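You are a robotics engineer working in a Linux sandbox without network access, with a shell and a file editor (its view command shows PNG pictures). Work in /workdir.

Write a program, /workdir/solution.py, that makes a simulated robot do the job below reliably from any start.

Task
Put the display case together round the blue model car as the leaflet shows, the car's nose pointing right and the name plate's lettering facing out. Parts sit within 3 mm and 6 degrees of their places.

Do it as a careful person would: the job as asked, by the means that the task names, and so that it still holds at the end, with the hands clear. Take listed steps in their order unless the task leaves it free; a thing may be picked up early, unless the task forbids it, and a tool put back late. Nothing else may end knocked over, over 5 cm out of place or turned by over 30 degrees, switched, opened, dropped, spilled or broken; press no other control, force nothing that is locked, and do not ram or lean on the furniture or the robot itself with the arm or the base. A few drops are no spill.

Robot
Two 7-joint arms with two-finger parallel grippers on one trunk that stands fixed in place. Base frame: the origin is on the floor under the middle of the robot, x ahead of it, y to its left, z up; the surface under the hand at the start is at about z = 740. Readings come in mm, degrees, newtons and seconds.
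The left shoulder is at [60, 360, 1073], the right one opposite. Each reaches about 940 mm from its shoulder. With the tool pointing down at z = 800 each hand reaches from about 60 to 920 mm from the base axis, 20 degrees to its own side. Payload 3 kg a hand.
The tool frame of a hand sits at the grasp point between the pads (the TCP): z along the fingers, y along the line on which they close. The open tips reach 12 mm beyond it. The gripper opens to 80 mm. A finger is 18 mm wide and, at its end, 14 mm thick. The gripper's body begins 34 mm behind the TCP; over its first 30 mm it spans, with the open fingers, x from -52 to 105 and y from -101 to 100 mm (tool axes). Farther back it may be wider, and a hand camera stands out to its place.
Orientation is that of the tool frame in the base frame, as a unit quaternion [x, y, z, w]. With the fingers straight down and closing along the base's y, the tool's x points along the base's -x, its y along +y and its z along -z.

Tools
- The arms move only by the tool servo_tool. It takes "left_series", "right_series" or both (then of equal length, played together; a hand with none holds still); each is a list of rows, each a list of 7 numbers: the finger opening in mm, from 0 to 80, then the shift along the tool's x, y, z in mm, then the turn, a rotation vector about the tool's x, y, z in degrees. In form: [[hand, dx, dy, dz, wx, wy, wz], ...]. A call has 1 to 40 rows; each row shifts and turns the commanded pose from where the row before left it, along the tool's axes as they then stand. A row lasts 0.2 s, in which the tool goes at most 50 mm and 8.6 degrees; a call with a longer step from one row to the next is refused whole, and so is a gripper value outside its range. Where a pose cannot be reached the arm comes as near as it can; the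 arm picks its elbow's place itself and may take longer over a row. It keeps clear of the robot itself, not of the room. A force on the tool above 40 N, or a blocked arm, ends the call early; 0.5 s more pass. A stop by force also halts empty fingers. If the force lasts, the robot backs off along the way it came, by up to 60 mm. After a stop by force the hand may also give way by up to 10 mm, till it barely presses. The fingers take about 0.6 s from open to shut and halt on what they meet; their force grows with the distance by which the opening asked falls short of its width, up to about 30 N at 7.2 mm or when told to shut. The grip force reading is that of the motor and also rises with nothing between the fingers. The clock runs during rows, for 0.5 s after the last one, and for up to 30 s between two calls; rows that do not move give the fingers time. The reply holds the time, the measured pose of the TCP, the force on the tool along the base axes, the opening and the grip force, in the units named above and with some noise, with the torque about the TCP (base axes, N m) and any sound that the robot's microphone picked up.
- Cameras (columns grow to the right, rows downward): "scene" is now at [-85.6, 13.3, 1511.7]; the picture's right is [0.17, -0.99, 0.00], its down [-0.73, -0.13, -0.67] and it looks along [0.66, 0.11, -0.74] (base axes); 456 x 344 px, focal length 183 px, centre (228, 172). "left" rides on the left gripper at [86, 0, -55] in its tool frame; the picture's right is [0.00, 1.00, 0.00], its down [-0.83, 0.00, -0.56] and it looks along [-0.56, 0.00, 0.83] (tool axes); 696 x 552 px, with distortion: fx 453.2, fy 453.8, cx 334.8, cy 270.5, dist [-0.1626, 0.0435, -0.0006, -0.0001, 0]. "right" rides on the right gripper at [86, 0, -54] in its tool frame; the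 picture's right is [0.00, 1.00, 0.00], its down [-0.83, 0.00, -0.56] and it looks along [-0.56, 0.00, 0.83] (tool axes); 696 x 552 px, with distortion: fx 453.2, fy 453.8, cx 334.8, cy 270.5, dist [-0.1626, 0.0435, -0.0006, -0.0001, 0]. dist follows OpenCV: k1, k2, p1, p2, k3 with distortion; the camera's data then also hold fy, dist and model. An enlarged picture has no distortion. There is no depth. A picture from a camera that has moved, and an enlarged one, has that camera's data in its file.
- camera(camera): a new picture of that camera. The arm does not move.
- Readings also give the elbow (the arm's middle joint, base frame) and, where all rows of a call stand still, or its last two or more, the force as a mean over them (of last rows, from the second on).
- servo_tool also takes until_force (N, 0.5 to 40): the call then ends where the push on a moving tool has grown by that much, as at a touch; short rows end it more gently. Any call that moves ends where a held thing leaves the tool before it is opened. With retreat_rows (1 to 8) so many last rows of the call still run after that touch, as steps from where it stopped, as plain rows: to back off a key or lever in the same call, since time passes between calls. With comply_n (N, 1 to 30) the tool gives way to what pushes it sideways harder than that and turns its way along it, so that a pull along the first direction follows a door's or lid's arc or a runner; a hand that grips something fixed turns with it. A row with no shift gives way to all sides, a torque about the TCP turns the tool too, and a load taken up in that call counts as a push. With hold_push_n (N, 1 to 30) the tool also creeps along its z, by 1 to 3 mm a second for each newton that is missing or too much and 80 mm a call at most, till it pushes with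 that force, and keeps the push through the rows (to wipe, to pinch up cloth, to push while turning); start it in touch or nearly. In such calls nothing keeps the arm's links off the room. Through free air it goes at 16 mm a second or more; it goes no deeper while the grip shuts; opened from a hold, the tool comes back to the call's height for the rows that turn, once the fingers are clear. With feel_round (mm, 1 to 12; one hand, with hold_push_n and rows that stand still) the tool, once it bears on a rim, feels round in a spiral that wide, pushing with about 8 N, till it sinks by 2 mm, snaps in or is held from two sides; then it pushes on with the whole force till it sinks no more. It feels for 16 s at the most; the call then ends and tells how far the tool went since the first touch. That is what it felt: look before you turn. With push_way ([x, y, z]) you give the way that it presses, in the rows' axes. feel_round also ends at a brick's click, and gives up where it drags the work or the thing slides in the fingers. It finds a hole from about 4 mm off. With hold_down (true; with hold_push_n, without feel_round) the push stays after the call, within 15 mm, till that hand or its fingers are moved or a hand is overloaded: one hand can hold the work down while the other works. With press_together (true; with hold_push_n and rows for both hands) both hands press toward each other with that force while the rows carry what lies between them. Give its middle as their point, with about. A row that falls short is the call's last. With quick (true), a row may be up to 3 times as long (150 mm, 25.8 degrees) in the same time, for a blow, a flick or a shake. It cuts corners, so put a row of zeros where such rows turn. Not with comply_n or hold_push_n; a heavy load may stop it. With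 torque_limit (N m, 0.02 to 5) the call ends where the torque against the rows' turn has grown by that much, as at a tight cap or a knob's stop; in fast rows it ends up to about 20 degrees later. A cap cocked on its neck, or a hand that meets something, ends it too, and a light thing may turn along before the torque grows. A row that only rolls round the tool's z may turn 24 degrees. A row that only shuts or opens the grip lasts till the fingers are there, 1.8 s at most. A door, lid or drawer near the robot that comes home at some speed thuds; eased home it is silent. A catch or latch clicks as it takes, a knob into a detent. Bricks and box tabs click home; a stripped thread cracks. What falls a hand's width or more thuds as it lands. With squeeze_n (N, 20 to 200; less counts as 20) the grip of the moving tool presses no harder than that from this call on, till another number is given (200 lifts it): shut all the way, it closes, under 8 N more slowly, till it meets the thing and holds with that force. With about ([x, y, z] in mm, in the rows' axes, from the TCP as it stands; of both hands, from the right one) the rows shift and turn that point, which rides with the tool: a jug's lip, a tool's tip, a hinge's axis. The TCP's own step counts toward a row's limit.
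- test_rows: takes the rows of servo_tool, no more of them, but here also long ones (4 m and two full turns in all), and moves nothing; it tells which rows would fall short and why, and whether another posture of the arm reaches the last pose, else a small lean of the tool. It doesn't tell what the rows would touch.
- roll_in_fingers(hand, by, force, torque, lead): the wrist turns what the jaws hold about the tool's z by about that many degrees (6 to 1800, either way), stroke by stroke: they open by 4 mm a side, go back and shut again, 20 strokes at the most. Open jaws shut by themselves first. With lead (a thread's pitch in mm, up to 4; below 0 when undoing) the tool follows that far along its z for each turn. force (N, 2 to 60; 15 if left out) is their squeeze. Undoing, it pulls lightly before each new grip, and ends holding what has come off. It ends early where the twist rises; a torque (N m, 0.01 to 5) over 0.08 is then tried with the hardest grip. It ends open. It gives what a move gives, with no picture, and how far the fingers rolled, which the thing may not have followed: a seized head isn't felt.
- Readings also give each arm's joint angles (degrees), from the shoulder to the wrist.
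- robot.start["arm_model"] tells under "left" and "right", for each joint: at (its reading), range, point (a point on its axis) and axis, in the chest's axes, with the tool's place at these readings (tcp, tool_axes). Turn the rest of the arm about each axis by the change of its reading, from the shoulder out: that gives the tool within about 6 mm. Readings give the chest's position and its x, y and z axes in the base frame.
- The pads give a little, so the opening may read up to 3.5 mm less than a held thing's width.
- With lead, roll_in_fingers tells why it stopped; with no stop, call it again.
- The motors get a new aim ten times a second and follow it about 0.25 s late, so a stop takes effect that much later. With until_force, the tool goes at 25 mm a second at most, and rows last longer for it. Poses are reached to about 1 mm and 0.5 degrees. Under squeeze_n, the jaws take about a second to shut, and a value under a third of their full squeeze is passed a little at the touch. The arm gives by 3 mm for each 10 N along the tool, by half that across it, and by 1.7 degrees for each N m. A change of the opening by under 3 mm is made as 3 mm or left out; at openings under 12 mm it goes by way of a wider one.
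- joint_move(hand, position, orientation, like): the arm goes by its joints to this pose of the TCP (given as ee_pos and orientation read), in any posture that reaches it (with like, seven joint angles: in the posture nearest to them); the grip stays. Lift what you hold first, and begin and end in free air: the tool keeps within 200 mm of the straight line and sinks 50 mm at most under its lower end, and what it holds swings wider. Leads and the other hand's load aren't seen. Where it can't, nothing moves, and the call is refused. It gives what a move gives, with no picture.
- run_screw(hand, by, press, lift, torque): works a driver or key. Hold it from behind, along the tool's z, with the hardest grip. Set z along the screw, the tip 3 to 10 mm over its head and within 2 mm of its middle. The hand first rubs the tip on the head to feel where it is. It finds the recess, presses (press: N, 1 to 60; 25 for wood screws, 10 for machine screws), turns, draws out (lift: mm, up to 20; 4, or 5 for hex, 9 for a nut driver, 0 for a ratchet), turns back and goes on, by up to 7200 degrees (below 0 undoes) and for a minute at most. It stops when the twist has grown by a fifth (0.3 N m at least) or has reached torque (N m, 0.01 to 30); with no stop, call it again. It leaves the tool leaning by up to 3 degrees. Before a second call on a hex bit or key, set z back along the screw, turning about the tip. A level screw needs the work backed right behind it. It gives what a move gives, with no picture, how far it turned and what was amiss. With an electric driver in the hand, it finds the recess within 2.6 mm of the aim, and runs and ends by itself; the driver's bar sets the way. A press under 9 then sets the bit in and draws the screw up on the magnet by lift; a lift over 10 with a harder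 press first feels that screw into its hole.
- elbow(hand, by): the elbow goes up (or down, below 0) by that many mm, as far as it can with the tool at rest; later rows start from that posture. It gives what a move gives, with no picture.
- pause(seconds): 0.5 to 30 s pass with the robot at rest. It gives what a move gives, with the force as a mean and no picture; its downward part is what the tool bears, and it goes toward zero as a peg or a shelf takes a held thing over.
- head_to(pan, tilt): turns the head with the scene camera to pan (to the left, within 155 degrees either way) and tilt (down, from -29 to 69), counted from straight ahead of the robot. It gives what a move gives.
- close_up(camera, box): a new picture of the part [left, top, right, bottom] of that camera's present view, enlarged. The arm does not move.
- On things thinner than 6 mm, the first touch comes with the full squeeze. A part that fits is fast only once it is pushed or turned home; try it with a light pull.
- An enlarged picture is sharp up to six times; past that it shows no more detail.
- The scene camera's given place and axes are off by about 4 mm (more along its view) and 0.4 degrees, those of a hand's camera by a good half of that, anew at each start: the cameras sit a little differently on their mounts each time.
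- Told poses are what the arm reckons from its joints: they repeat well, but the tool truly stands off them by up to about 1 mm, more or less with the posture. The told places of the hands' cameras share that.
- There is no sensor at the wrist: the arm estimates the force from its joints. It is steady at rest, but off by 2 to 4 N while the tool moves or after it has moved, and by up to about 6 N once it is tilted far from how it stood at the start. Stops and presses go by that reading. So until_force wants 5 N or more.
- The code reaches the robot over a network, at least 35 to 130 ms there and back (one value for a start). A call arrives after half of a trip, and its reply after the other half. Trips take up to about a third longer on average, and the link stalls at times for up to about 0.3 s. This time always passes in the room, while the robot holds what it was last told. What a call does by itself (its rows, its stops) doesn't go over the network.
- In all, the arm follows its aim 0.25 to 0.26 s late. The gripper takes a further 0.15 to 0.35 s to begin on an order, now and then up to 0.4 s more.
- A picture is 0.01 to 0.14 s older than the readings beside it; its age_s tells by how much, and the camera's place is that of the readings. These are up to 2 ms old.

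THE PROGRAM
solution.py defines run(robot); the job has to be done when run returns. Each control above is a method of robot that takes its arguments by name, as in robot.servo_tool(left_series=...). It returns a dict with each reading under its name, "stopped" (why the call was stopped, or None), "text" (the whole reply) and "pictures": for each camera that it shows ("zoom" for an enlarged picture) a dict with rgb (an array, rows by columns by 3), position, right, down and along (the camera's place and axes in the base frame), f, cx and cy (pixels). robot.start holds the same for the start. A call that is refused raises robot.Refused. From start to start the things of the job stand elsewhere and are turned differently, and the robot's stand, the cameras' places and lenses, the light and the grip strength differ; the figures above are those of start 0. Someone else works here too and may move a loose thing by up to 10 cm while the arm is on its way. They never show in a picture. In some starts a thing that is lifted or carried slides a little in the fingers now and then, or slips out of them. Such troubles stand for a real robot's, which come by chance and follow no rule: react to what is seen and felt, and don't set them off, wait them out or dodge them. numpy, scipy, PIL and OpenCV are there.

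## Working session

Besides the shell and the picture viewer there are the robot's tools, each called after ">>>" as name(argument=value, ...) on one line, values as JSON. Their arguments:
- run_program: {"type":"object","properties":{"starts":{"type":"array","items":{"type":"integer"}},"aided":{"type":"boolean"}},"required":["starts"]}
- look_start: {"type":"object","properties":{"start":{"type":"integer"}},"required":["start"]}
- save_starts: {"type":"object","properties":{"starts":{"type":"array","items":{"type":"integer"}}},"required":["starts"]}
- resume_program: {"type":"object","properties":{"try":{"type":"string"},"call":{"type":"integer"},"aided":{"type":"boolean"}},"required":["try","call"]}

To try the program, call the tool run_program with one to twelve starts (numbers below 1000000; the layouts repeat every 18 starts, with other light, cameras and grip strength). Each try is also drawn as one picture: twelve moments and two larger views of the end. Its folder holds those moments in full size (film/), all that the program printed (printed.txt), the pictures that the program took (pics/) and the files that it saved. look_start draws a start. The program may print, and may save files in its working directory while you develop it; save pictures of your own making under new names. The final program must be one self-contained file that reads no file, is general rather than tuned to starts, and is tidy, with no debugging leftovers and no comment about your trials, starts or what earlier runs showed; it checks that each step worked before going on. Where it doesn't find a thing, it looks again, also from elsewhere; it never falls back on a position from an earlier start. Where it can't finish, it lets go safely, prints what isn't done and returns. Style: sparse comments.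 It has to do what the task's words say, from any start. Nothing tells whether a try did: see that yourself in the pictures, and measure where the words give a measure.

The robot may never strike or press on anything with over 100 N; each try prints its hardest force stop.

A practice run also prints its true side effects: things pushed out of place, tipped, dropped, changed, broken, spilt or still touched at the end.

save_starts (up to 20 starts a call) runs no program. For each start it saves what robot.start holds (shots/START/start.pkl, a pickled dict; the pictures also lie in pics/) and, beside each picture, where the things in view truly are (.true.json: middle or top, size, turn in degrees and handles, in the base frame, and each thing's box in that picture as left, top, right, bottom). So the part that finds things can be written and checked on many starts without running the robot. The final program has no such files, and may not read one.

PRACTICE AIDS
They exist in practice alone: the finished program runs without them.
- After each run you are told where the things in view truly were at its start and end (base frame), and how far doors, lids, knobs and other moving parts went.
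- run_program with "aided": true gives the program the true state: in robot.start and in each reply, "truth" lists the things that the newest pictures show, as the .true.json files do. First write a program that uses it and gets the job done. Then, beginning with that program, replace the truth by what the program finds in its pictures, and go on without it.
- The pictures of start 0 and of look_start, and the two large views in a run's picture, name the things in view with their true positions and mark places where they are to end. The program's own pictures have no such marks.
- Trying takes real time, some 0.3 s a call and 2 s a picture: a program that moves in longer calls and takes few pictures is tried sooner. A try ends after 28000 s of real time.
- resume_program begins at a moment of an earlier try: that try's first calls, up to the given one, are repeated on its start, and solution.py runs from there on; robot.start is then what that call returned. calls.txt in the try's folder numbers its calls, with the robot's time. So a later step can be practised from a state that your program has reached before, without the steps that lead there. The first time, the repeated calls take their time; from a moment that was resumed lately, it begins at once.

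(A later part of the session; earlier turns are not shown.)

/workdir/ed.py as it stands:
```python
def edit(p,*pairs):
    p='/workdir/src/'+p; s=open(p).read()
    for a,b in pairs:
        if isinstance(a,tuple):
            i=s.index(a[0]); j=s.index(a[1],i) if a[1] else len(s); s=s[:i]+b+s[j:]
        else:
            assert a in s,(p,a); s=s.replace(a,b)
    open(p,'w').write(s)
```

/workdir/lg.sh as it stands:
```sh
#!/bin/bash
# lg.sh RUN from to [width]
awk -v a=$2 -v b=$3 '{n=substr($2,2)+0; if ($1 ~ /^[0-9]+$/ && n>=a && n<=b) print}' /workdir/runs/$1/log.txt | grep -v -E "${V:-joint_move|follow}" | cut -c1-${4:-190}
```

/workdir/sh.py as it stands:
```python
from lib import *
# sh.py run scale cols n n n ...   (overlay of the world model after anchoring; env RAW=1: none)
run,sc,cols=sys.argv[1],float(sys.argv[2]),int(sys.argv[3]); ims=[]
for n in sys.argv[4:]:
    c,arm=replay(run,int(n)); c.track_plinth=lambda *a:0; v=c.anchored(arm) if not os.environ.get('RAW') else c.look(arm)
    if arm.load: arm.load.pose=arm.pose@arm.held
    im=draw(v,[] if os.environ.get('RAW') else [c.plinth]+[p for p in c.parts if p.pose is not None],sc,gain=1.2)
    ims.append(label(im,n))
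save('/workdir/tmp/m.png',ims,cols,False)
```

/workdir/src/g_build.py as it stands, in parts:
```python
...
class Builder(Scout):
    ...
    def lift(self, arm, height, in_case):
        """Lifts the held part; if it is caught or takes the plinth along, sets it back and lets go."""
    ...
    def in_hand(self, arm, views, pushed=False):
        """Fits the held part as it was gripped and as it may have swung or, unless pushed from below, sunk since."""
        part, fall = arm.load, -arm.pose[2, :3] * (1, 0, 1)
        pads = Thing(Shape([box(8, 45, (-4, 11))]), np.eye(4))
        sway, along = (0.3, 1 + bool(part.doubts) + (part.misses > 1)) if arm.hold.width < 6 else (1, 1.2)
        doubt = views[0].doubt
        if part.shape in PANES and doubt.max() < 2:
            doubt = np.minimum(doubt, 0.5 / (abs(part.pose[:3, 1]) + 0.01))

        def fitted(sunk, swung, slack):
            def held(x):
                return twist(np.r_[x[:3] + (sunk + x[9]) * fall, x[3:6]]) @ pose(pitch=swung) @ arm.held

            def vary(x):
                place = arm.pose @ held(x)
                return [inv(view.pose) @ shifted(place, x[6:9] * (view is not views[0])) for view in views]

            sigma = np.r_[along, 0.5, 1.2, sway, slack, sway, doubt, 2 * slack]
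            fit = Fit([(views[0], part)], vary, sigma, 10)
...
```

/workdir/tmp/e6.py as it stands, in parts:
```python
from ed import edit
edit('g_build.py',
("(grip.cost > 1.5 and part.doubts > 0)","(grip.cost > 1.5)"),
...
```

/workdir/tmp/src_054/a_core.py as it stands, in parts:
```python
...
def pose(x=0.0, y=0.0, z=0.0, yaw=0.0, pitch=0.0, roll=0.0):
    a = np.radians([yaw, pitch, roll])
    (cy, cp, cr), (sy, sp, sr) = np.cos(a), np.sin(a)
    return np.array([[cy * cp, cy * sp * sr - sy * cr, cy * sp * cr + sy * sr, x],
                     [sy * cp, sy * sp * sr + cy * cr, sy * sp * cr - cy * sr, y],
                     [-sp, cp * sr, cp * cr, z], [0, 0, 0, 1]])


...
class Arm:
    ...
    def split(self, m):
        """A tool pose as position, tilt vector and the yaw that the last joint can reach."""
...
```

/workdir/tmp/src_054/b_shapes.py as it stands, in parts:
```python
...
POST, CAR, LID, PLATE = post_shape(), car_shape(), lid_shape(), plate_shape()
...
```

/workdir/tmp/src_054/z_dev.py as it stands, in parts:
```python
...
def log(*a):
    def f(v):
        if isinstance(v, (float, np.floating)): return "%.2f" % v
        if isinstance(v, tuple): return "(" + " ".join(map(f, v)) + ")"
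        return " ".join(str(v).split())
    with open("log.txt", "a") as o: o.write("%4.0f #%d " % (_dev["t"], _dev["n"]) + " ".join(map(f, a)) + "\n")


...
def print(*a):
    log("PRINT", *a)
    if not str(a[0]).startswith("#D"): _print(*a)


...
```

```bash
cd /workdir; V="hover" ./lg.sh 055_start74 0 48 170 | head -120
```

```text
 229 #0 start 14.00 0.66
 232 #1 anchor left 81 0.09 [-0.2 0.69 0.11 0. -0.01 0.06] [1.19 0.73 1.01]
 239 #1 PRINT the corner post is caught
 242 #2 anchor left 309 0.76 [ 1.12 -0.9 -0.36 0.06 -0.06 2.03] [0.14 0.11 0.22]
 242 #2 check 117 0.84 [-0.11 0.09 0.2 0.17 -0.16 -0.06] 0.25
 244 #3 anchor left 464 0.36 [ 1.53 -0.95 -0.35 -0.15 -0.18 -0.44] [0.32 0.1 0.32]
 244 #3 track 0.77 [ 1.34 -4.5 -0.2 0.03 0. 2.02]
 244 #3 PRINT the plinth has moved
 245 #4 anchor left 448 0.78 [ 0.04 0.05 -0.38 0.03 -0.04 0.01] [0.22 0.08 0.24]
 245 #4 check 99 0.83 [-0.63 0.06 0.64 0.16 0.03 -0.03] 0.90
 248 #5 anchor left 351 0.79 [-0.36 -0.13 -0.14 0.05 -0.01 -0.01] [0.2 0.13 0.37]
 248 #5 recognise corner post ([0.81] 0.94 0 0.00) [ 72.16 -110.88 26.23 -0.3 -0.29 1.7 ]
 248 #5 follow left 14 -607.66 7.28 3 [ 55. 25.6 -30.6 101.8 15.5 56.7 -11.6]
 250 #5 !! joint_move left None [] [632.58 56.1 976.91] [ 47. 23.9 -21.5 102. 10.5 56. -8.5]
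 252 #5 !! joint_move left None [] [632.48 55.9 977.11] [ 26.4 22.4 1.8 102.1 -0.9 55.4 -1.3]
 259 #6 anchor right 594 0.63 [-0.17 0.53 0.71 0.34 0.01 0.01] [0.13 0.22 0.22]
 259 #6 recognise corner post ([0.84 0.59] 0.98 0 0.00) [ 72.83 -110.99 24.87 -0.02 0.07 1.74]
 259 #6 FOUND corner post [ 73. -111. 25.] tilt 0
 259 #6 plan corner post left 1.08 0.73 [815.01 105.28 820.33 0.02 -22. 0. 0.05] [10.11 0. 25.03 0. 22. 0. ]
 259 #6 follow right 10 -9.66 17.82 1 [ 19.4 35.7 6.7 101. 16.2 28.1 -49.3]
 262 #6 !! joint_move right None [] [701.93 -43.04 885.65] [ 12.2 36.4 14.3 101.3 7.3 27.3 -43.6]
 269 #7 anchor left 648 0.77 [-0.25 0.09 0.17 0.01 0.02 0.01] [0.21 0.1 0.29]
 273 #8 anchor left 672 0.76 [-0.4 -0.79 -0.17 -0. -0.03 0. ] [0.09 0.09 0.21]
 278 #9 anchor left 454 0.80 [ 0.02 -0.1 -0.15 0.11 0.02 0.05] [0.11 0.09 0.24]
 280 #10 anchor left 12 0.75 [-0.01 0. -0. -0.01 -0. 0.05] [0.76 1.8 1.42]
 280 #10 pick corner post left 115 [0.8] [-0.54 0.04 0. -0. -0.02 -0.11]
 282 #11 pick corner post left 239 [0.82 0.7 ] [-0.28 -0.15 0.14 -0.04 -0.02 -0.6 ]
 286 #11 grip 14.00 [-0.19 -0.19 0.15 0.09 0.03 0.15]
 292 #11 follow right 8 -7.59 12.08 1 [ 6.4 -26.3 6.2 153.1 4. 53.1 9.4]
 293 #11 !! joint_move right None [] [ 429.9 -276.4 1020.9] [ -2.8 -27. 15.4 152.9 9.2 53.6 5.3]
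 297 #12 anchor left 196 0.85 [-0.71 -0.06 0.53 -0.01 0.07 0.03] [0.41 0.16 0.4 ]
 297 #13 anchor right 266 0.65 [-0.29 1.59 1.53 0.09 0.02 -0.03] [0.5 0.68 0.76]
 297 #13 inspect corner post 239 [0.65 0.58] [-0.57 -0.08 0.6 0.51 0.07 1.37] [0.16 0.17 0.63] 
 300 #14 anchor left 217 0.70 [ 0.33 -0.2 0.17 -0.04 -0.02 -0.27] [0.47 0.1 0.44]
 300 #15 anchor right 230 0.64 [-0.04 0.05 -0.06 0.02 0.04 -0.03] [0.53 0.69 0.83]
 300 #15 inspect corner post 228 [0.77 0.44] [-0.3 -0.22 0.39 0.2 2.6 0.17] [ 1.16 -0.08 0.01] SLID
 303 #16 anchor left 192 0.79 [ 0.88 0.28 0.57 -0. 0.04 0.22] [0.49 0.14 0.42]
 303 #17 anchor right 238 0.62 [ 0.09 -0.02 -0.06 0.01 0.02 0.01] [0.54 0.68 0.83]
 303 #17 inspect corner post 225 [0.69 0.45] [-1. 0.06 0.04 0.1 -1.46 0.56] [-0.33 0.1 0.22] 
 308 #17 again 14 [ 0.01 0.07 14.18 0.08 -0.2 -0.08] [ 1.5 -0.1 -1.5]
 310 #17 again 20 [ 0.01 -0.08 14.18 -0.04 -0.2 -0.1 ] [ 2.3 0.4 -0.8]
 311 #17 down True 13.07 [ 0.2 -0.06 13.07 0.06 0.02 -0.55] [ 2.8 -0.2 -2.6]
 314 #18 anchor left 244 0.84 [ 0.03 -0.18 0.13 -0.03 0.05 0.09] [0.4 0.11 0.36]
 314 #18 PRINT the corner post did not go home
 322 #19 anchor left 243 0.82 [-0.02 -0.22 0.34 -0.03 0.07 0.07] [0.4 0.11 0.37]
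 322 #20 anchor right 266 0.66 [0.11 1.74 1.21 0.04 0.01 0.01] [0.52 0.69 0.81]
 322 #20 inspect corner post 232 [0.64 0.55] [ 0.12 -0.23 0.24 0.01 -0.13 0.01] [-0.02 0.15 0.69] 
 325 #21 anchor left 196 0.78 [-0.16 0.46 0.67 -0.02 0.02 -0.03] [0.48 0.13 0.43]
 325 #22 anchor right 226 0.63 [ 0.04 0.03 -0.12 0.02 0.03 -0.02] [0.54 0.69 0.84]
 325 #22 inspect corner post 228 [0.63 0.51] [ 0.11 0.63 -0.24 -0. -0.13 0.16] [-0.17 0.11 0.35] 
 330 #22 again 14 [ 0.33 0.09 14.33 -0.08 -0.12 0.12] [0.9 0.4 0.1]
 332 #22 again 20 [ 0.33 -0.11 14.33 -0.08 -0.12 0.12] [ 0.7 0.9 -1.2]
 334 #22 down True 14.23 [ 0.27 -0.16 14.23 0.03 -0.01 0.14] [ 0.2 1.9 -1.3]
 336 #23 anchor left 250 0.82 [-0.44 -0.06 0.75 -0.04 0.02 0.03] [0.4 0.1 0.37]
 336 #23 PRINT the corner post did not go home
 344 #24 anchor left 249 0.82 [-0.27 -0.13 0.61 -0.03 0.08 0.08] [0.39 0.1 0.37]
 344 #25 anchor right 254 0.67 [-0.15 1.66 1.2 0.02 0.01 0.04] [0.51 0.7 0.8 ]
 344 #25 inspect corner post 237 [0.67 0.55] [ 0.12 -0.15 -0.28 0.05 -0.07 -0. ] [-0.06 0.13 0.59] 
 347 #26 anchor left 219 0.77 [ 0.12 -0.02 0.43 -0.03 0.03 -0.01] [0.48 0.1 0.43]
 347 #27 anchor right 232 0.62 [ 0.07 -0.08 -0.06 0.03 0.03 -0.01] [0.54 0.68 0.83]
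 347 #27 inspect corner post 235 [0.72 0.46] [-0.31 -0.17 0.44 -0.07 2.07 -0.03] [ 1.01 -0.01 0.32] 
 352 #27 again 14 [-0.57 0.66 13.6 0.1 0.11 -0.41] [ 1. 1. -2.4]
 354 #27 again 20 [-0.78 0.53 13.6 0.21 0.11 -0.38] [ 0.5 1.4 -2.3]
 356 #27 down True 13.70 [-0.63 0.45 13.7 0.25 -0. -0.02] [1.4 2.1 0.5]
 358 #28 anchor left 256 0.81 [0.78 0.11 0.64 0. 0.02 0.05] [0.41 0.11 0.35]
 358 #28 PRINT the corner post did not go home
 366 #29 anchor left 246 0.82 [-0.05 -0.48 0.52 -0.04 0.12 0.12] [0.4 0.11 0.34]
 366 #30 anchor right 265 0.66 [ 0.1 1.5 1.06 0.03 -0.02 0.09] [0.51 0.67 0.79]
 366 #30 inspect corner post 235 [0.7 0.51] [-0.63 -0.08 -0.11 0.08 -1.17 -0.01] [-0.31 0.18 0.61] 
 370 #31 anchor left 223 0.77 [-0.45 0.48 0.37 -0.04 0.01 -0.01] [0.48 0.1 0.41]
 370 #32 anchor right 225 0.62 [ 0.07 0.19 -0.29 0.07 0. -0.01] [0.54 0.69 0.84]
 370 #32 inspect corner post 224 [0.71 0.5 ] [ 0.33 0.24 0.47 -0.05 -0.36 0.02] [-0.5 0.09 0.29] 
 376 #32 again 14 [-0.24 -0.63 13.88 -0.09 -0.16 0.06] [-0.1 0.6 0. ]
 377 #32 again 20 [-0.14 -0.63 13.88 -0.09 -0.16 0.06] [ 2.1 -0.4 -0.6]
 379 #32 down True 13.78 [-0.14 -0.63 13.78 -0.09 -0.16 0.06] [ 2.2 0. -1.7]
 381 #33 anchor left 242 0.83 [-0.37 -0.13 0.56 0.01 -0. 0.01] [0.39 0.11 0.36]
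 381 #33 PRINT the corner post did not go home
 389 #34 anchor left 245 0.83 [ 0.23 -0.36 0.45 -0.04 0.11 0.13] [0.39 0.11 0.36]
 389 #35 anchor right 271 0.67 [0.11 1.37 1.26 0.03 0.01 0.07] [0.5 0.67 0.77]
 389 #35 inspect corner post 236 [0.7 0.54] [-0.12 -0.36 -0.44 -0. 0.01 -0.15] [-0.27 0.17 0.64] 
 393 #36 anchor left 194 0.77 [-0.49 0.47 0.49 0.01 -0. -0.02] [0.47 0.13 0.44]
 393 #37 anchor right 226 0.63 [-0.08 0.18 -0.13 0.03 0.02 -0.02] [0.54 0.69 0.84]
 393 #37 inspect corner post 229 [0.74 0.47] [ 0.39 0.54 -0.04 0.01 -0.06 0.14] [-0.33 0.08 0.15] 
 398 #37 again 14 [ 0.73 0.11 13.81 0.15 -0.41 -0.21] [1.4 2.4 1.1]
 399 #37 again 20 [ 0.86 0.09 13.9 0.15 -0.05 -0.21] [ 4.1 1.2 -0.6]
 401 #37 down True 13.90 [ 0.62 0.1 13.9 0.13 -0.18 -0.1 ] [ 0.9 1.2 -1.7]
 403 #38 anchor left 252 0.83 [-0.54 -0.1 0.16 -0.03 -0.01 0.03] [0.4 0.1 0.37]
 403 #38 PRINT the corner post did not go home
 415 #39 anchor left 0 0.00 [0. 0. 0. 0. 0. 0.] [1.8 1.8 1.5]
 415 #40 anchor right 586 0.64 [0.06 1.49 2.68 0.24 0.03 0.13] [0.12 0.47 0.57]
 415 #40 inspect corner post 235 [0.71 0.48] [-0.2 -0.23 -0.3 0.1 -0.54 -0.04] [-0.54 1.01 0.49] 
 419 #41 anchor left 0 0.00 [0. 0. 0. 0. 0. 0.] [1.8 1.8 1.5]
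 419 #42 anchor right 580 0.64 [-0.13 0.17 0.18 0.09 -0.07 0.02] [0.12 0.47 0.58]
 419 #42 inspect corner post 222 [0.69 0.43] [ 0.09 -0.29 0.03 0.02 0.08 0.05] [ 0.04 -0.52 -0.59] 
 427 #42 down True 15.40 [ 0.37 -0.38 15.4 -0.12 0.07 -0.29] [ 1.8 3.1 -0.9]
 429 #42 PRINT the corner post did not go home
 438 #43 anchor left 0 0.00 [0. 0. 0. 0. 0. 0.] [1.8 1.8 1.5]
 438 #44 anchor right 582 0.65 [0.1 1.28 2.26 0.22 0.01 0.12] [0.12 0.46 0.58]
 438 #44 inspect corner post 235 [0.69 0.5 ] [ 0.08 0.28 0.18 -0.1 -0.23 0.03] [-0.24 0.76 0.4 ] 
 442 #45 anchor left 0 0.00 [0. 0. 0. 0. 0. 0.] [1.8 1.8 1.5]
 442 #46 anchor right 583 0.64 [-0.12 0.16 0.39 0.04 -0.07 0.03] [0.12 0.46 0.58]
 442 #46 inspect corner post 230 [0.7 0.44] [-0.03 -0.1 -0.21 0.05 0.16 0.01] [-0.29 0.31 -0.06] 
 449 #46 down True -0.05 [ 0.36 -0.14 -0.05 0.26 0.11 -0.12] [ 1.8 0. -1.4]
 453 #47 anchor left 18 0.78 [-0.13 -0. -0.04 -0.02 -0. 0.11] [0.68 1.8 1.41]
 453 #47 check 125 0.77 [-0.69 1.1 0.01 -0.1 -0.16 0.43] 219.68
 453 #47 plan corner post left 1.05 0.73 [814.24 106.43 820.34 0.09 -22.16 0. 0.5 ] [10.11 0. 25.03 0. 22. 0. ]
 460 #48 anchor left 646 0.77 [ 0.15 -0.12 -0.1 -0.01 0.07 0.18] [0.21 0.1 0.29]
```

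```bash
cd /workdir; python sh.py 055_start74 1.0 2 21 22 26 27; V="hover" ./lg.sh 055_start74 48 70 170 | head -40
```

```text
anchor left 196 0.7824107202979509 [-0.16  0.46  0.67 -0.02  0.02 -0.03] [0.48 0.13 0.43]
anchor right 226 0.6266151926536604 [ 0.04  0.03 -0.12  0.02  0.03 -0.02] [0.54 0.69 0.84]
anchor left 219 0.7673801921495287 [ 0.12 -0.02  0.43 -0.03  0.03 -0.01] [0.48 0.1  0.43]
anchor right 232 0.6170827896101633 [ 0.07 -0.08 -0.06  0.03  0.03 -0.01] [0.54 0.68 0.83]
 460 #48 anchor left 646 0.77 [ 0.15 -0.12 -0.1 -0.01 0.07 0.18] [0.21 0.1 0.29]
 464 #49 anchor left 683 0.75 [-0.03 -0.93 -0.21 -0.02 0.01 0.21] [0.09 0.09 0.21]
 468 #50 anchor left 460 0.80 [ 0.3 -0.18 -0.5 0.08 0.07 0.17] [0.1 0.09 0.23]
 470 #51 anchor left 13 0.76 [ 0.2 0.01 0.06 -0.02 0. 0.09] [0.75 1.8 1.42]
 470 #51 pick corner post left 104 [0.77] [-0.38 -1.21 0.04 -0.01 -0.01 0.04]
 472 #52 pick corner post left 207 [0.77 0.64] [-0.03 0.09 -0.02 0.02 -0. 0.06]
 476 #52 grip 14.00 [ 0.19 -0.4 -0.66 -0.22 0.03 -0.06]
 482 #52 follow right 8 4.49 4.49 0 [ 2.6 -26.6 10.2 152.9 5.8 53.2 8.3]
 486 #53 anchor left 198 0.83 [ 0.01 -0.39 0.37 -0.01 0.07 0.2 ] [0.42 0.16 0.4 ]
 486 #54 anchor right 280 0.65 [-0.08 1.41 1.64 0.09 0.01 0.11] [0.49 0.67 0.75]
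 486 #54 inspect corner post 223 [0.61 0.55] [-0.49 -0.38 0.32 0.26 -0.27 0.78] [0.29 0.13 0.56] 
 489 #55 anchor left 192 0.78 [-0. 0.43 0.58 -0.01 0.09 -0.02] [0.47 0.13 0.44]
 489 #56 anchor right 232 0.62 [ 0.16 0.29 -0.48 0.05 0.03 -0. ] [0.54 0.69 0.85]
 489 #56 inspect corner post 227 [0.6 0.52] [-0.22 0.4 0.11 0.28 0.06 0.9 ] [-0.14 0.07 0.22] 
 494 #56 again 14 [ 0.5 -0.05 14.25 -0.25 0.07 -0.11] [1.1 0.2 0.2]
 495 #56 again 20 [ 0.21 0.12 12.65 -0.12 0.07 -0.21] [ 1.5 0.5 -4.7]
 498 #56 down True -0.85 [ 0.5 -0.43 -0.85 -0.03 -0.29 -0.07] [ 1. 1.5 -1. ]
 503 #57 anchor left 344 0.73 [-0.1 -0.19 0.2 0.02 -0. -0.01] [0.38 0.09 0.27]
 503 #57 check 125 0.64 [-0.48 -0.26 -0.38 -0.08 -0.19 0.04] 0.67
 503 #57 follow right 8 3.00 3.00 0 [ 20.3 -18.9 -4. 144.2 18.9 41.6 -56.3]
 509 #58 anchor left 297 0.79 [-0.02 0.01 -0.57 0.07 0.05 0.26] [0.14 0.11 0.23]
 509 #58 check 99 0.86 [-0.17 0.02 0.26 0.12 -0.13 -0.15] 0.31
 509 #58 plan car right 0.40 0.53 [ 650.33 -258.32 779.84 12.38 -5.09 0. 66.94] [ -0.31 0. 12.16 12.56 0. 179.56]
 516 #59 anchor right 685 0.65 [ 0.27 -0.27 0.59 0.24 -0.09 0.23] [0.18 0.15 0.28]
 520 #60 anchor right 371 0.61 [-1.18 -1.28 0.49 -0.09 -0.08 0.26] [0.32 0.11 0.44]
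 520 #60 follow right 19 -7.34 14.66 1 [ 24. 22.1 5.5 106.1 -2.6 52. 90.8]
 522 #60 !! joint_move right None [] [615.6 -51.4 955.5] [ 33.5 22.1 -4.8 106.2 2.3 51.9 87.5]
 528 #61 anchor right 255 0.49 [1.3 0.83 0.82 0.32 0.17 0.39] [0.84 1.15 0.85]
 531 #62 anchor right 279 0.43 [ 1.12 -0.11 0.22 0.39 0.01 0.16] [0.8 1.08 0.61]
 531 #62 pick car right 226 [0.8] [ 0.73 -0.51 0.66 -0.11 -0.12 -0.11]
 533 #63 pick car right 452 [0.8 0.78] [ 0.1 -0.13 -0.02 0. -0.05 -0.01]
 538 #63 grip 76.80 [-0.17 -0.2 0.15 0.09 -0.13 0.24]
 549 #64 anchor right 0 0.00 [0. 0. 0. 0. 0. 0.] [1.8 1.8 1.5]
 549 #65 anchor left 464 0.77 [ 0.41 -0.88 -0.16 -0.04 0.02 0.22] [0.23 0.22 0.51]
 549 #65 inspect car 315 [0.78 0.72] [-0.4 -0.51 0.41 0.01 0.2 -0.54] [-0.36 -0.11 0.43] 
 553 #65 down True 0.27 [-0.66 0.7 0.27 -0.03 -0.17 0.26] [-0.6 2.4 1.5]
 557 #66 anchor right 309 0.57 [-0.52 0.85 0.45 0.16 0.21 0.25] [0.09 0.31 0.11]
 557 #66 check 226 0.74 [ 0.85 -0.15 0.06 0.19 -0.04 -0.07] 0.86
 565 #66 PRINT Not done: long pane, long pane, short pane, short pane, lid, name plate
 565 #66 END elbow -374.00 cpu 41.95
```

View /workdir/tmp/m.png

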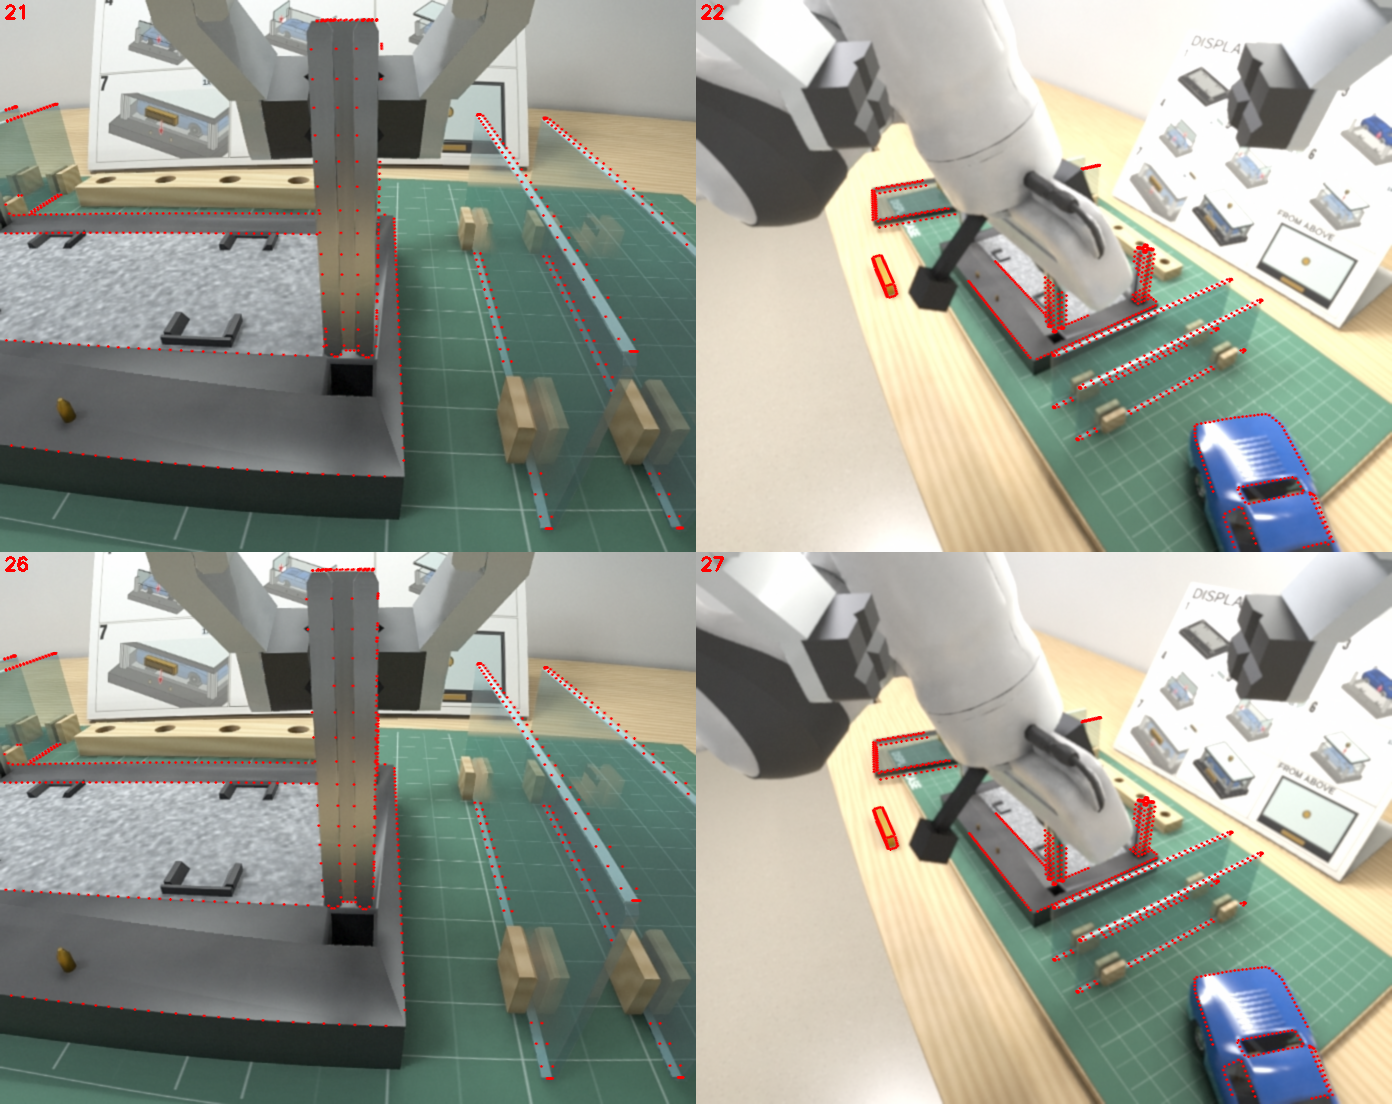

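```bash
cd /workdir; grep -n "POST\b" src/b_shapes.py | head; sed -n '/^def post/,/^def /p' src/b_shapes.py | head -50; grep -n -A12 "^POST" src/b_shapes.py | head -50; grep -n -B1 -A14 "^PLINTH" src/b_shapes.py
```

```text
243:POST, CAR, LID, PLATE = post_shape(), car_shape(), lid_shape(), plate_shape()
245:RACKED = POST, LONG_PANE, SHORT_PANE
def post_shape():
    long_edges = [((i * x, j * y, -41), (i * x, j * y, 41)) for i, j in SIGNS for x, y in ((7, 7), (7, 2), (2, 7))]
    ends = [line for z in (-43.3, 43.3) for line in outline(box(3, 3, (z, z)), 0.6)]
    tips = [line for z in (-43.3, 43.3) for i, j in SIGNS
            for line in outline(box((3.2 * i, 5.9 * i), (3.2 * j, 5.9 * j), (z, z)), 0.6)]
    grips = [Grip(tool(0, 0, 27, 0, lean), 14, 26, abs(lean) / 30) for lean in (0, 8, -8, 15, -15, 22, -22, 30, -30)]
    grips += [Grip(tool(-back * side, 0, z, 0, lean * side), 14, opening, lean / 30 + back / 10 + 8 - opening / 3.25)
              for z, leans in ((27, (45, 60, 75, 90, 102, 115, 130)), (3, (60, 75, 90, 115))) for lean in leans
              for side in (1, -1) for back in (0, 6.5, 9.5) for opening in (26, 20)]
    return Shape([box(7, 7, 43.5)], [dots(long_edges, 6), dots(ends, 1.2), dots(tips, 0.8)],
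                 [box((2 * i, 7 * i), (2 * j, 7 * j), 41.5) for i, j in SIGNS] + [box(3, 3, 43.3)],
                 {"grey": grid((-4, 4), (-4, 4), (-36, -18, 0, 18, 36))}, [pose(pitch=90), pose()],
                 [pose(yaw=yaw, roll=roll) for roll in (0, 180) for yaw in (0, 90, 180, 270)], grips, True, sure=0.38)


def pane_shape(half):
243:POST, CAR, LID, PLATE = post_shape(), car_shape(), lid_shape(), plate_shape()
244-PANES = LONG_PANE, SHORT_PANE = pane_shape(106.6), pane_shape(50.6)
245-RACKED = POST, LONG_PANE, SHORT_PANE
246-PLINTH = Shape([box(80, 126, (-22, 0))], [dots(outline(box(80, 126, 0), 3) + outline(box((-35, 55), 100, 0), 3), 4)])
247-
248-TABLE, BOARD, WALL = -32.0, -22.0, -650.0
249-TABLE_HEIGHT, ELBOW_ROOM, LEAFLET_SLANT = 740.0, 165.0, 26.6
250-BOARD_BOX = box((-107, 195), (-370, 350), (TABLE, BOARD))
251-BENCH = Shape([box((-215, 600), (WALL, 1400), (-72, TABLE)), BOARD_BOX], core=())
252-HOLDERS = Shape([box((143, 173), (-80, 110), (BOARD, -4))]
253-                + [box((x - 11, x + 11), (y - 9, y + 9), (BOARD, -4))
254-                   for xs, ys in (((-37, 105), (-175, -215)), ((112, 180), (145, 185))) for x in xs for y in ys])
255-STUDS = Shape([box((-70, -66), (24 * s, 28 * s), (0, 8)) for s in (-1, 1)]
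245-RACKED = POST, LONG_PANE, SHORT_PANE
246:PLINTH = Shape([box(80, 126, (-22, 0))], [dots(outline(box(80, 126, 0), 3) + outline(box((-35, 55), 100, 0), 3), 4)])
247-
248-TABLE, BOARD, WALL = -32.0, -22.0, -650.0
249-TABLE_HEIGHT, ELBOW_ROOM, LEAFLET_SLANT = 740.0, 165.0, 26.6
250-BOARD_BOX = box((-107, 195), (-370, 350), (TABLE, BOARD))
251-BENCH = Shape([box((-215, 600), (WALL, 1400), (-72, TABLE)), BOARD_BOX], core=())
252-HOLDERS = Shape([box((143, 173), (-80, 110), (BOARD, -4))]
253-                + [box((x - 11, x + 11), (y - 9, y + 9), (BOARD, -4))
254-                   for xs, ys in (((-37, 105), (-175, -215)), ((112, 180), (145, 185))) for x in xs for y in ys])
255-STUDS = Shape([box((-70, -66), (24 * s, 28 * s), (0, 8)) for s in (-1, 1)]
256-              + [box((10 + 26 * i, 10 + 44 * i), (40 * j, 68 * j), (0, 5)) for i, j in SIGNS],
257-              [dots([((-68, y, 0.5), (-68, y, 5)) for y in (-28, -24, 24, 28)], 0.5)], ())
258-ROOM = Shape([box(1500, (WALL - 100, WALL), 1500), box((-100, 500), (560, 1200), (TABLE, 25))], core=())
259-LEAFLET = Shape([box((0, 80), 330, (0, 300))], core=())
260-PADS = Shape([box(54, 54, 10)], [dots([line for points in (
```

```bash
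cd /workdir; cat > tmp/stat_spin.py <<'E'
import re,glob,numpy as np
rows=[]
def nums(s): return np.array([float(x) for x in s.split()])
for f in sorted(glob.glob('runs/0[45]*_start*/log.txt')):
    if int(f.split('/')[1][:3])<44: continue
    lean=None; cum=np.zeros(3); again=[]; n=0; helper=False
    for l in open(f):
        m=re.search(r'plan (.*?) (left|right) [\d.]+ [\d.]+ \[([^\]]*)\] \[([^\]]*)\]',l)
        if m:
            lean=nums(m.group(4))[3:] if m.group(1)=='corner post' else None; cum=np.zeros(3); again=[]; n=0; arm=m.group(2)
        m=re.search(r'inspect corner post \d+ \[([^\]]*)\] \[([^\]]*)\]',l)
        if m: cum=cum+nums(m.group(2))[3:]; n+=1; helper=len(m.group(1).split())>1
        m=re.search(r'again (\d+) \[([^\]]*)\]',l)
        if m: again.append(nums(m.group(2))[2])
        m=re.search(r' down (True|False) (-?[\d.]+)',l)
        if m and lean is not None and n and abs(lean[0])+abs(lean[2])<3 and abs(lean[1])<35:
            a=np.radians(lean[1]); spin=cum@(np.sin(a),0,np.cos(a)); side=cum@(np.cos(a),0,-np.sin(a))
            rows.append((f.split('/')[1],arm,lean[1],spin,side,cum[1],helper,float(m.group(2)),again)); again=[]
good=[r for r in rows if r[7]<3 and not r[8]]; bad=[r for r in rows if r not in good]
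print(len(good),len(bad))
for h in (False,True):
    g=np.array([r[2:6] for r in good if r[6]==h]); print('helper',h,len(g),'spin pct',np.percentile(g[:,1],[1,10,50,90,99]).round(2),'side',np.percentile(g[:,2],[1,10,50,90,99]).round(2),'pitch',np.percentile(g[:,3],[1,10,50,90,99]).round(2))
for r in bad: print(r[0],r[1],'lean %.0f spin %.2f side %.2f pitch %.2f'%r[2:6],r[6],r[7],r[8])
s=np.abs([r[3] for r in rows]); b=np.array([r in bad for r in rows])
for lo,hi in ((0,.5),(.5,1),(1,1.5),(1.5,2),(2,9)): k=(s>=lo)&(s<hi); print(lo,hi,k.sum(),b[k].sum())
E
python tmp/stat_spin.py
```

```text
226 19
helper False 145 spin pct [-0.61 -0.24  0.03  0.41  0.81] side [-0.31 -0.2  -0.02  0.17  0.3 ] pitch [-0.54 -0.34  0.01  0.32  0.67]
helper True 81 spin pct [-1.64 -0.72  0.05  0.61  1.72] side [-0.28 -0.17 -0.02  0.15  0.59] pitch [-0.66 -0.21  0.11  0.61  1.06]
045_start38 left lean 30 spin -1.27 side 0.04 pitch 0.59 True 15.13 []
045_start38 left lean 30 spin -2.50 side 0.16 pitch 0.65 True 14.04 []
045_start38 left lean 30 spin -2.82 side 0.10 pitch 0.87 True 14.22 []
045_start38 left lean 30 spin -2.82 side 0.12 pitch 0.97 True 15.65 []
045_start38 left lean 30 spin -2.85 side 0.16 pitch 1.49 True 14.51 []
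045_start38 left lean 30 spin -2.87 side 0.18 pitch 1.33 True 15.6 []
045_start40 left lean 8 spin -1.24 side -0.10 pitch -0.25 False 15.16 []
045_start41 left lean 22 spin 0.64 side -0.03 pitch 2.35 True 15.47 []
047_start38 left lean 22 spin -0.24 side 0.03 pitch -0.09 True -0.38 [np.float64(14.92)]
049_start56 left lean 30 spin 0.18 side -0.10 pitch -4.99 True 16.56 []
054_start72 left lean 0 spin 0.02 side -0.09 pitch 0.22 False -0.38 [np.float64(14.72)]
054_start74 left lean 30 spin 1.80 side -0.01 pitch 0.39 True -0.7 [np.float64(7.0), np.float64(3.5)]
055_start74 left lean 22 spin 2.25 side -0.04 pitch 1.21 True 13.07 [np.float64(14.18), np.float64(14.18)]
055_start74 left lean 22 spin 2.41 side -0.09 pitch 0.95 True 14.23 [np.float64(14.33), np.float64(14.33)]
055_start74 left lean 22 spin 2.38 side -0.10 pitch 2.95 True 13.7 [np.float64(13.6), np.float64(13.6)]
055_start74 left lean 22 spin 2.40 side -0.07 pitch 1.42 True 13.78 [np.float64(13.88), np.float64(13.88)]
055_start74 left lean 22 spin 2.39 side -0.06 pitch 1.37 True 13.9 [np.float64(13.81), np.float64(13.9)]
055_start74 left lean 22 spin 2.45 side 0.05 pitch 0.91 True 15.4 []
055_start74 left lean 22 spin 1.76 side -0.13 pitch -0.21 True -0.85 [np.float64(14.25), np.float64(12.65)]
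0 0.5 186 3
0.5 1 35 1
1 1.5 8 2
1.5 2 3 2
2 9 13 11
```

```bash
cd /workdir; cat > e1.py <<'E'
from ed import edit
edit('g_build.py',
('''            doubt = np.minimum(doubt, 0.5 / (abs(part.pose[:3, 1]) + 0.01))
''','''            doubt = np.minimum(doubt, 0.5 / (abs(part.pose[:3, 1]) + 0.01))
        # The flat pads keep a post from spinning about its length.
        free = np.eye(3) - np.outer(arm.held[:3, 2], arm.held[:3, 2]) * (part.shape is POST)
'''),
('''(sunk + x[9]) * fall, x[3:6]])''','''(sunk + x[9]) * fall, free @ x[3:6]])'''))
E
python e1.py; ./build.sh dev; awk 'length>120 && !/#D$/' src/[a-y]*.py
cat ih2.py | head -30
```

```text
2103 solution.py
from lib import *
import lib
# ih2.py RUN n(own view) : in-hand fit overlay (red = before, green = after)
def views_of(run,n):
    c,arm=replay(run,n); v=c.anchored(arm); part=arm.load; arm.hold=part.shape.grips[0]; part.doubts=1
    c2,h=replay(run,n+1); c2.parts[c.parts.index(part)].pose=part.pose=arm.pose@arm.held
    ends=apply(part.pose,np.outer((-1,1),(part.shape.boxes[0,3],0,0)))-(0,0,45)
    w=c2.anchored(h,ends if part.shape in PANES else ())
    for x in [w]+w.details: x.blockers=v.blockers
    return c,arm,[v,w]+w.details
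if __name__=='__main__':
  ims=[]; lib.log=lambda *a:0
  for n in sys.argv[2:]:
    c,arm,views=views_of(sys.argv[1],int(n)); f=c.in_hand(arm,views,bool(os.environ.get("PUSH"))); part=arm.load
    print(n,f.matches,untwist(f.held@inv(arm.held)))
    for v in views:
        im=draw(v,[part.at(arm.pose@arm.held)],.7,gain=1.2); im=draw(v,[part.at(arm.pose@f.held)],.7,col=(0,255,0),im=im); ims.append(label(im,n))
  save('tmp/m.png',ims,4,False)
```

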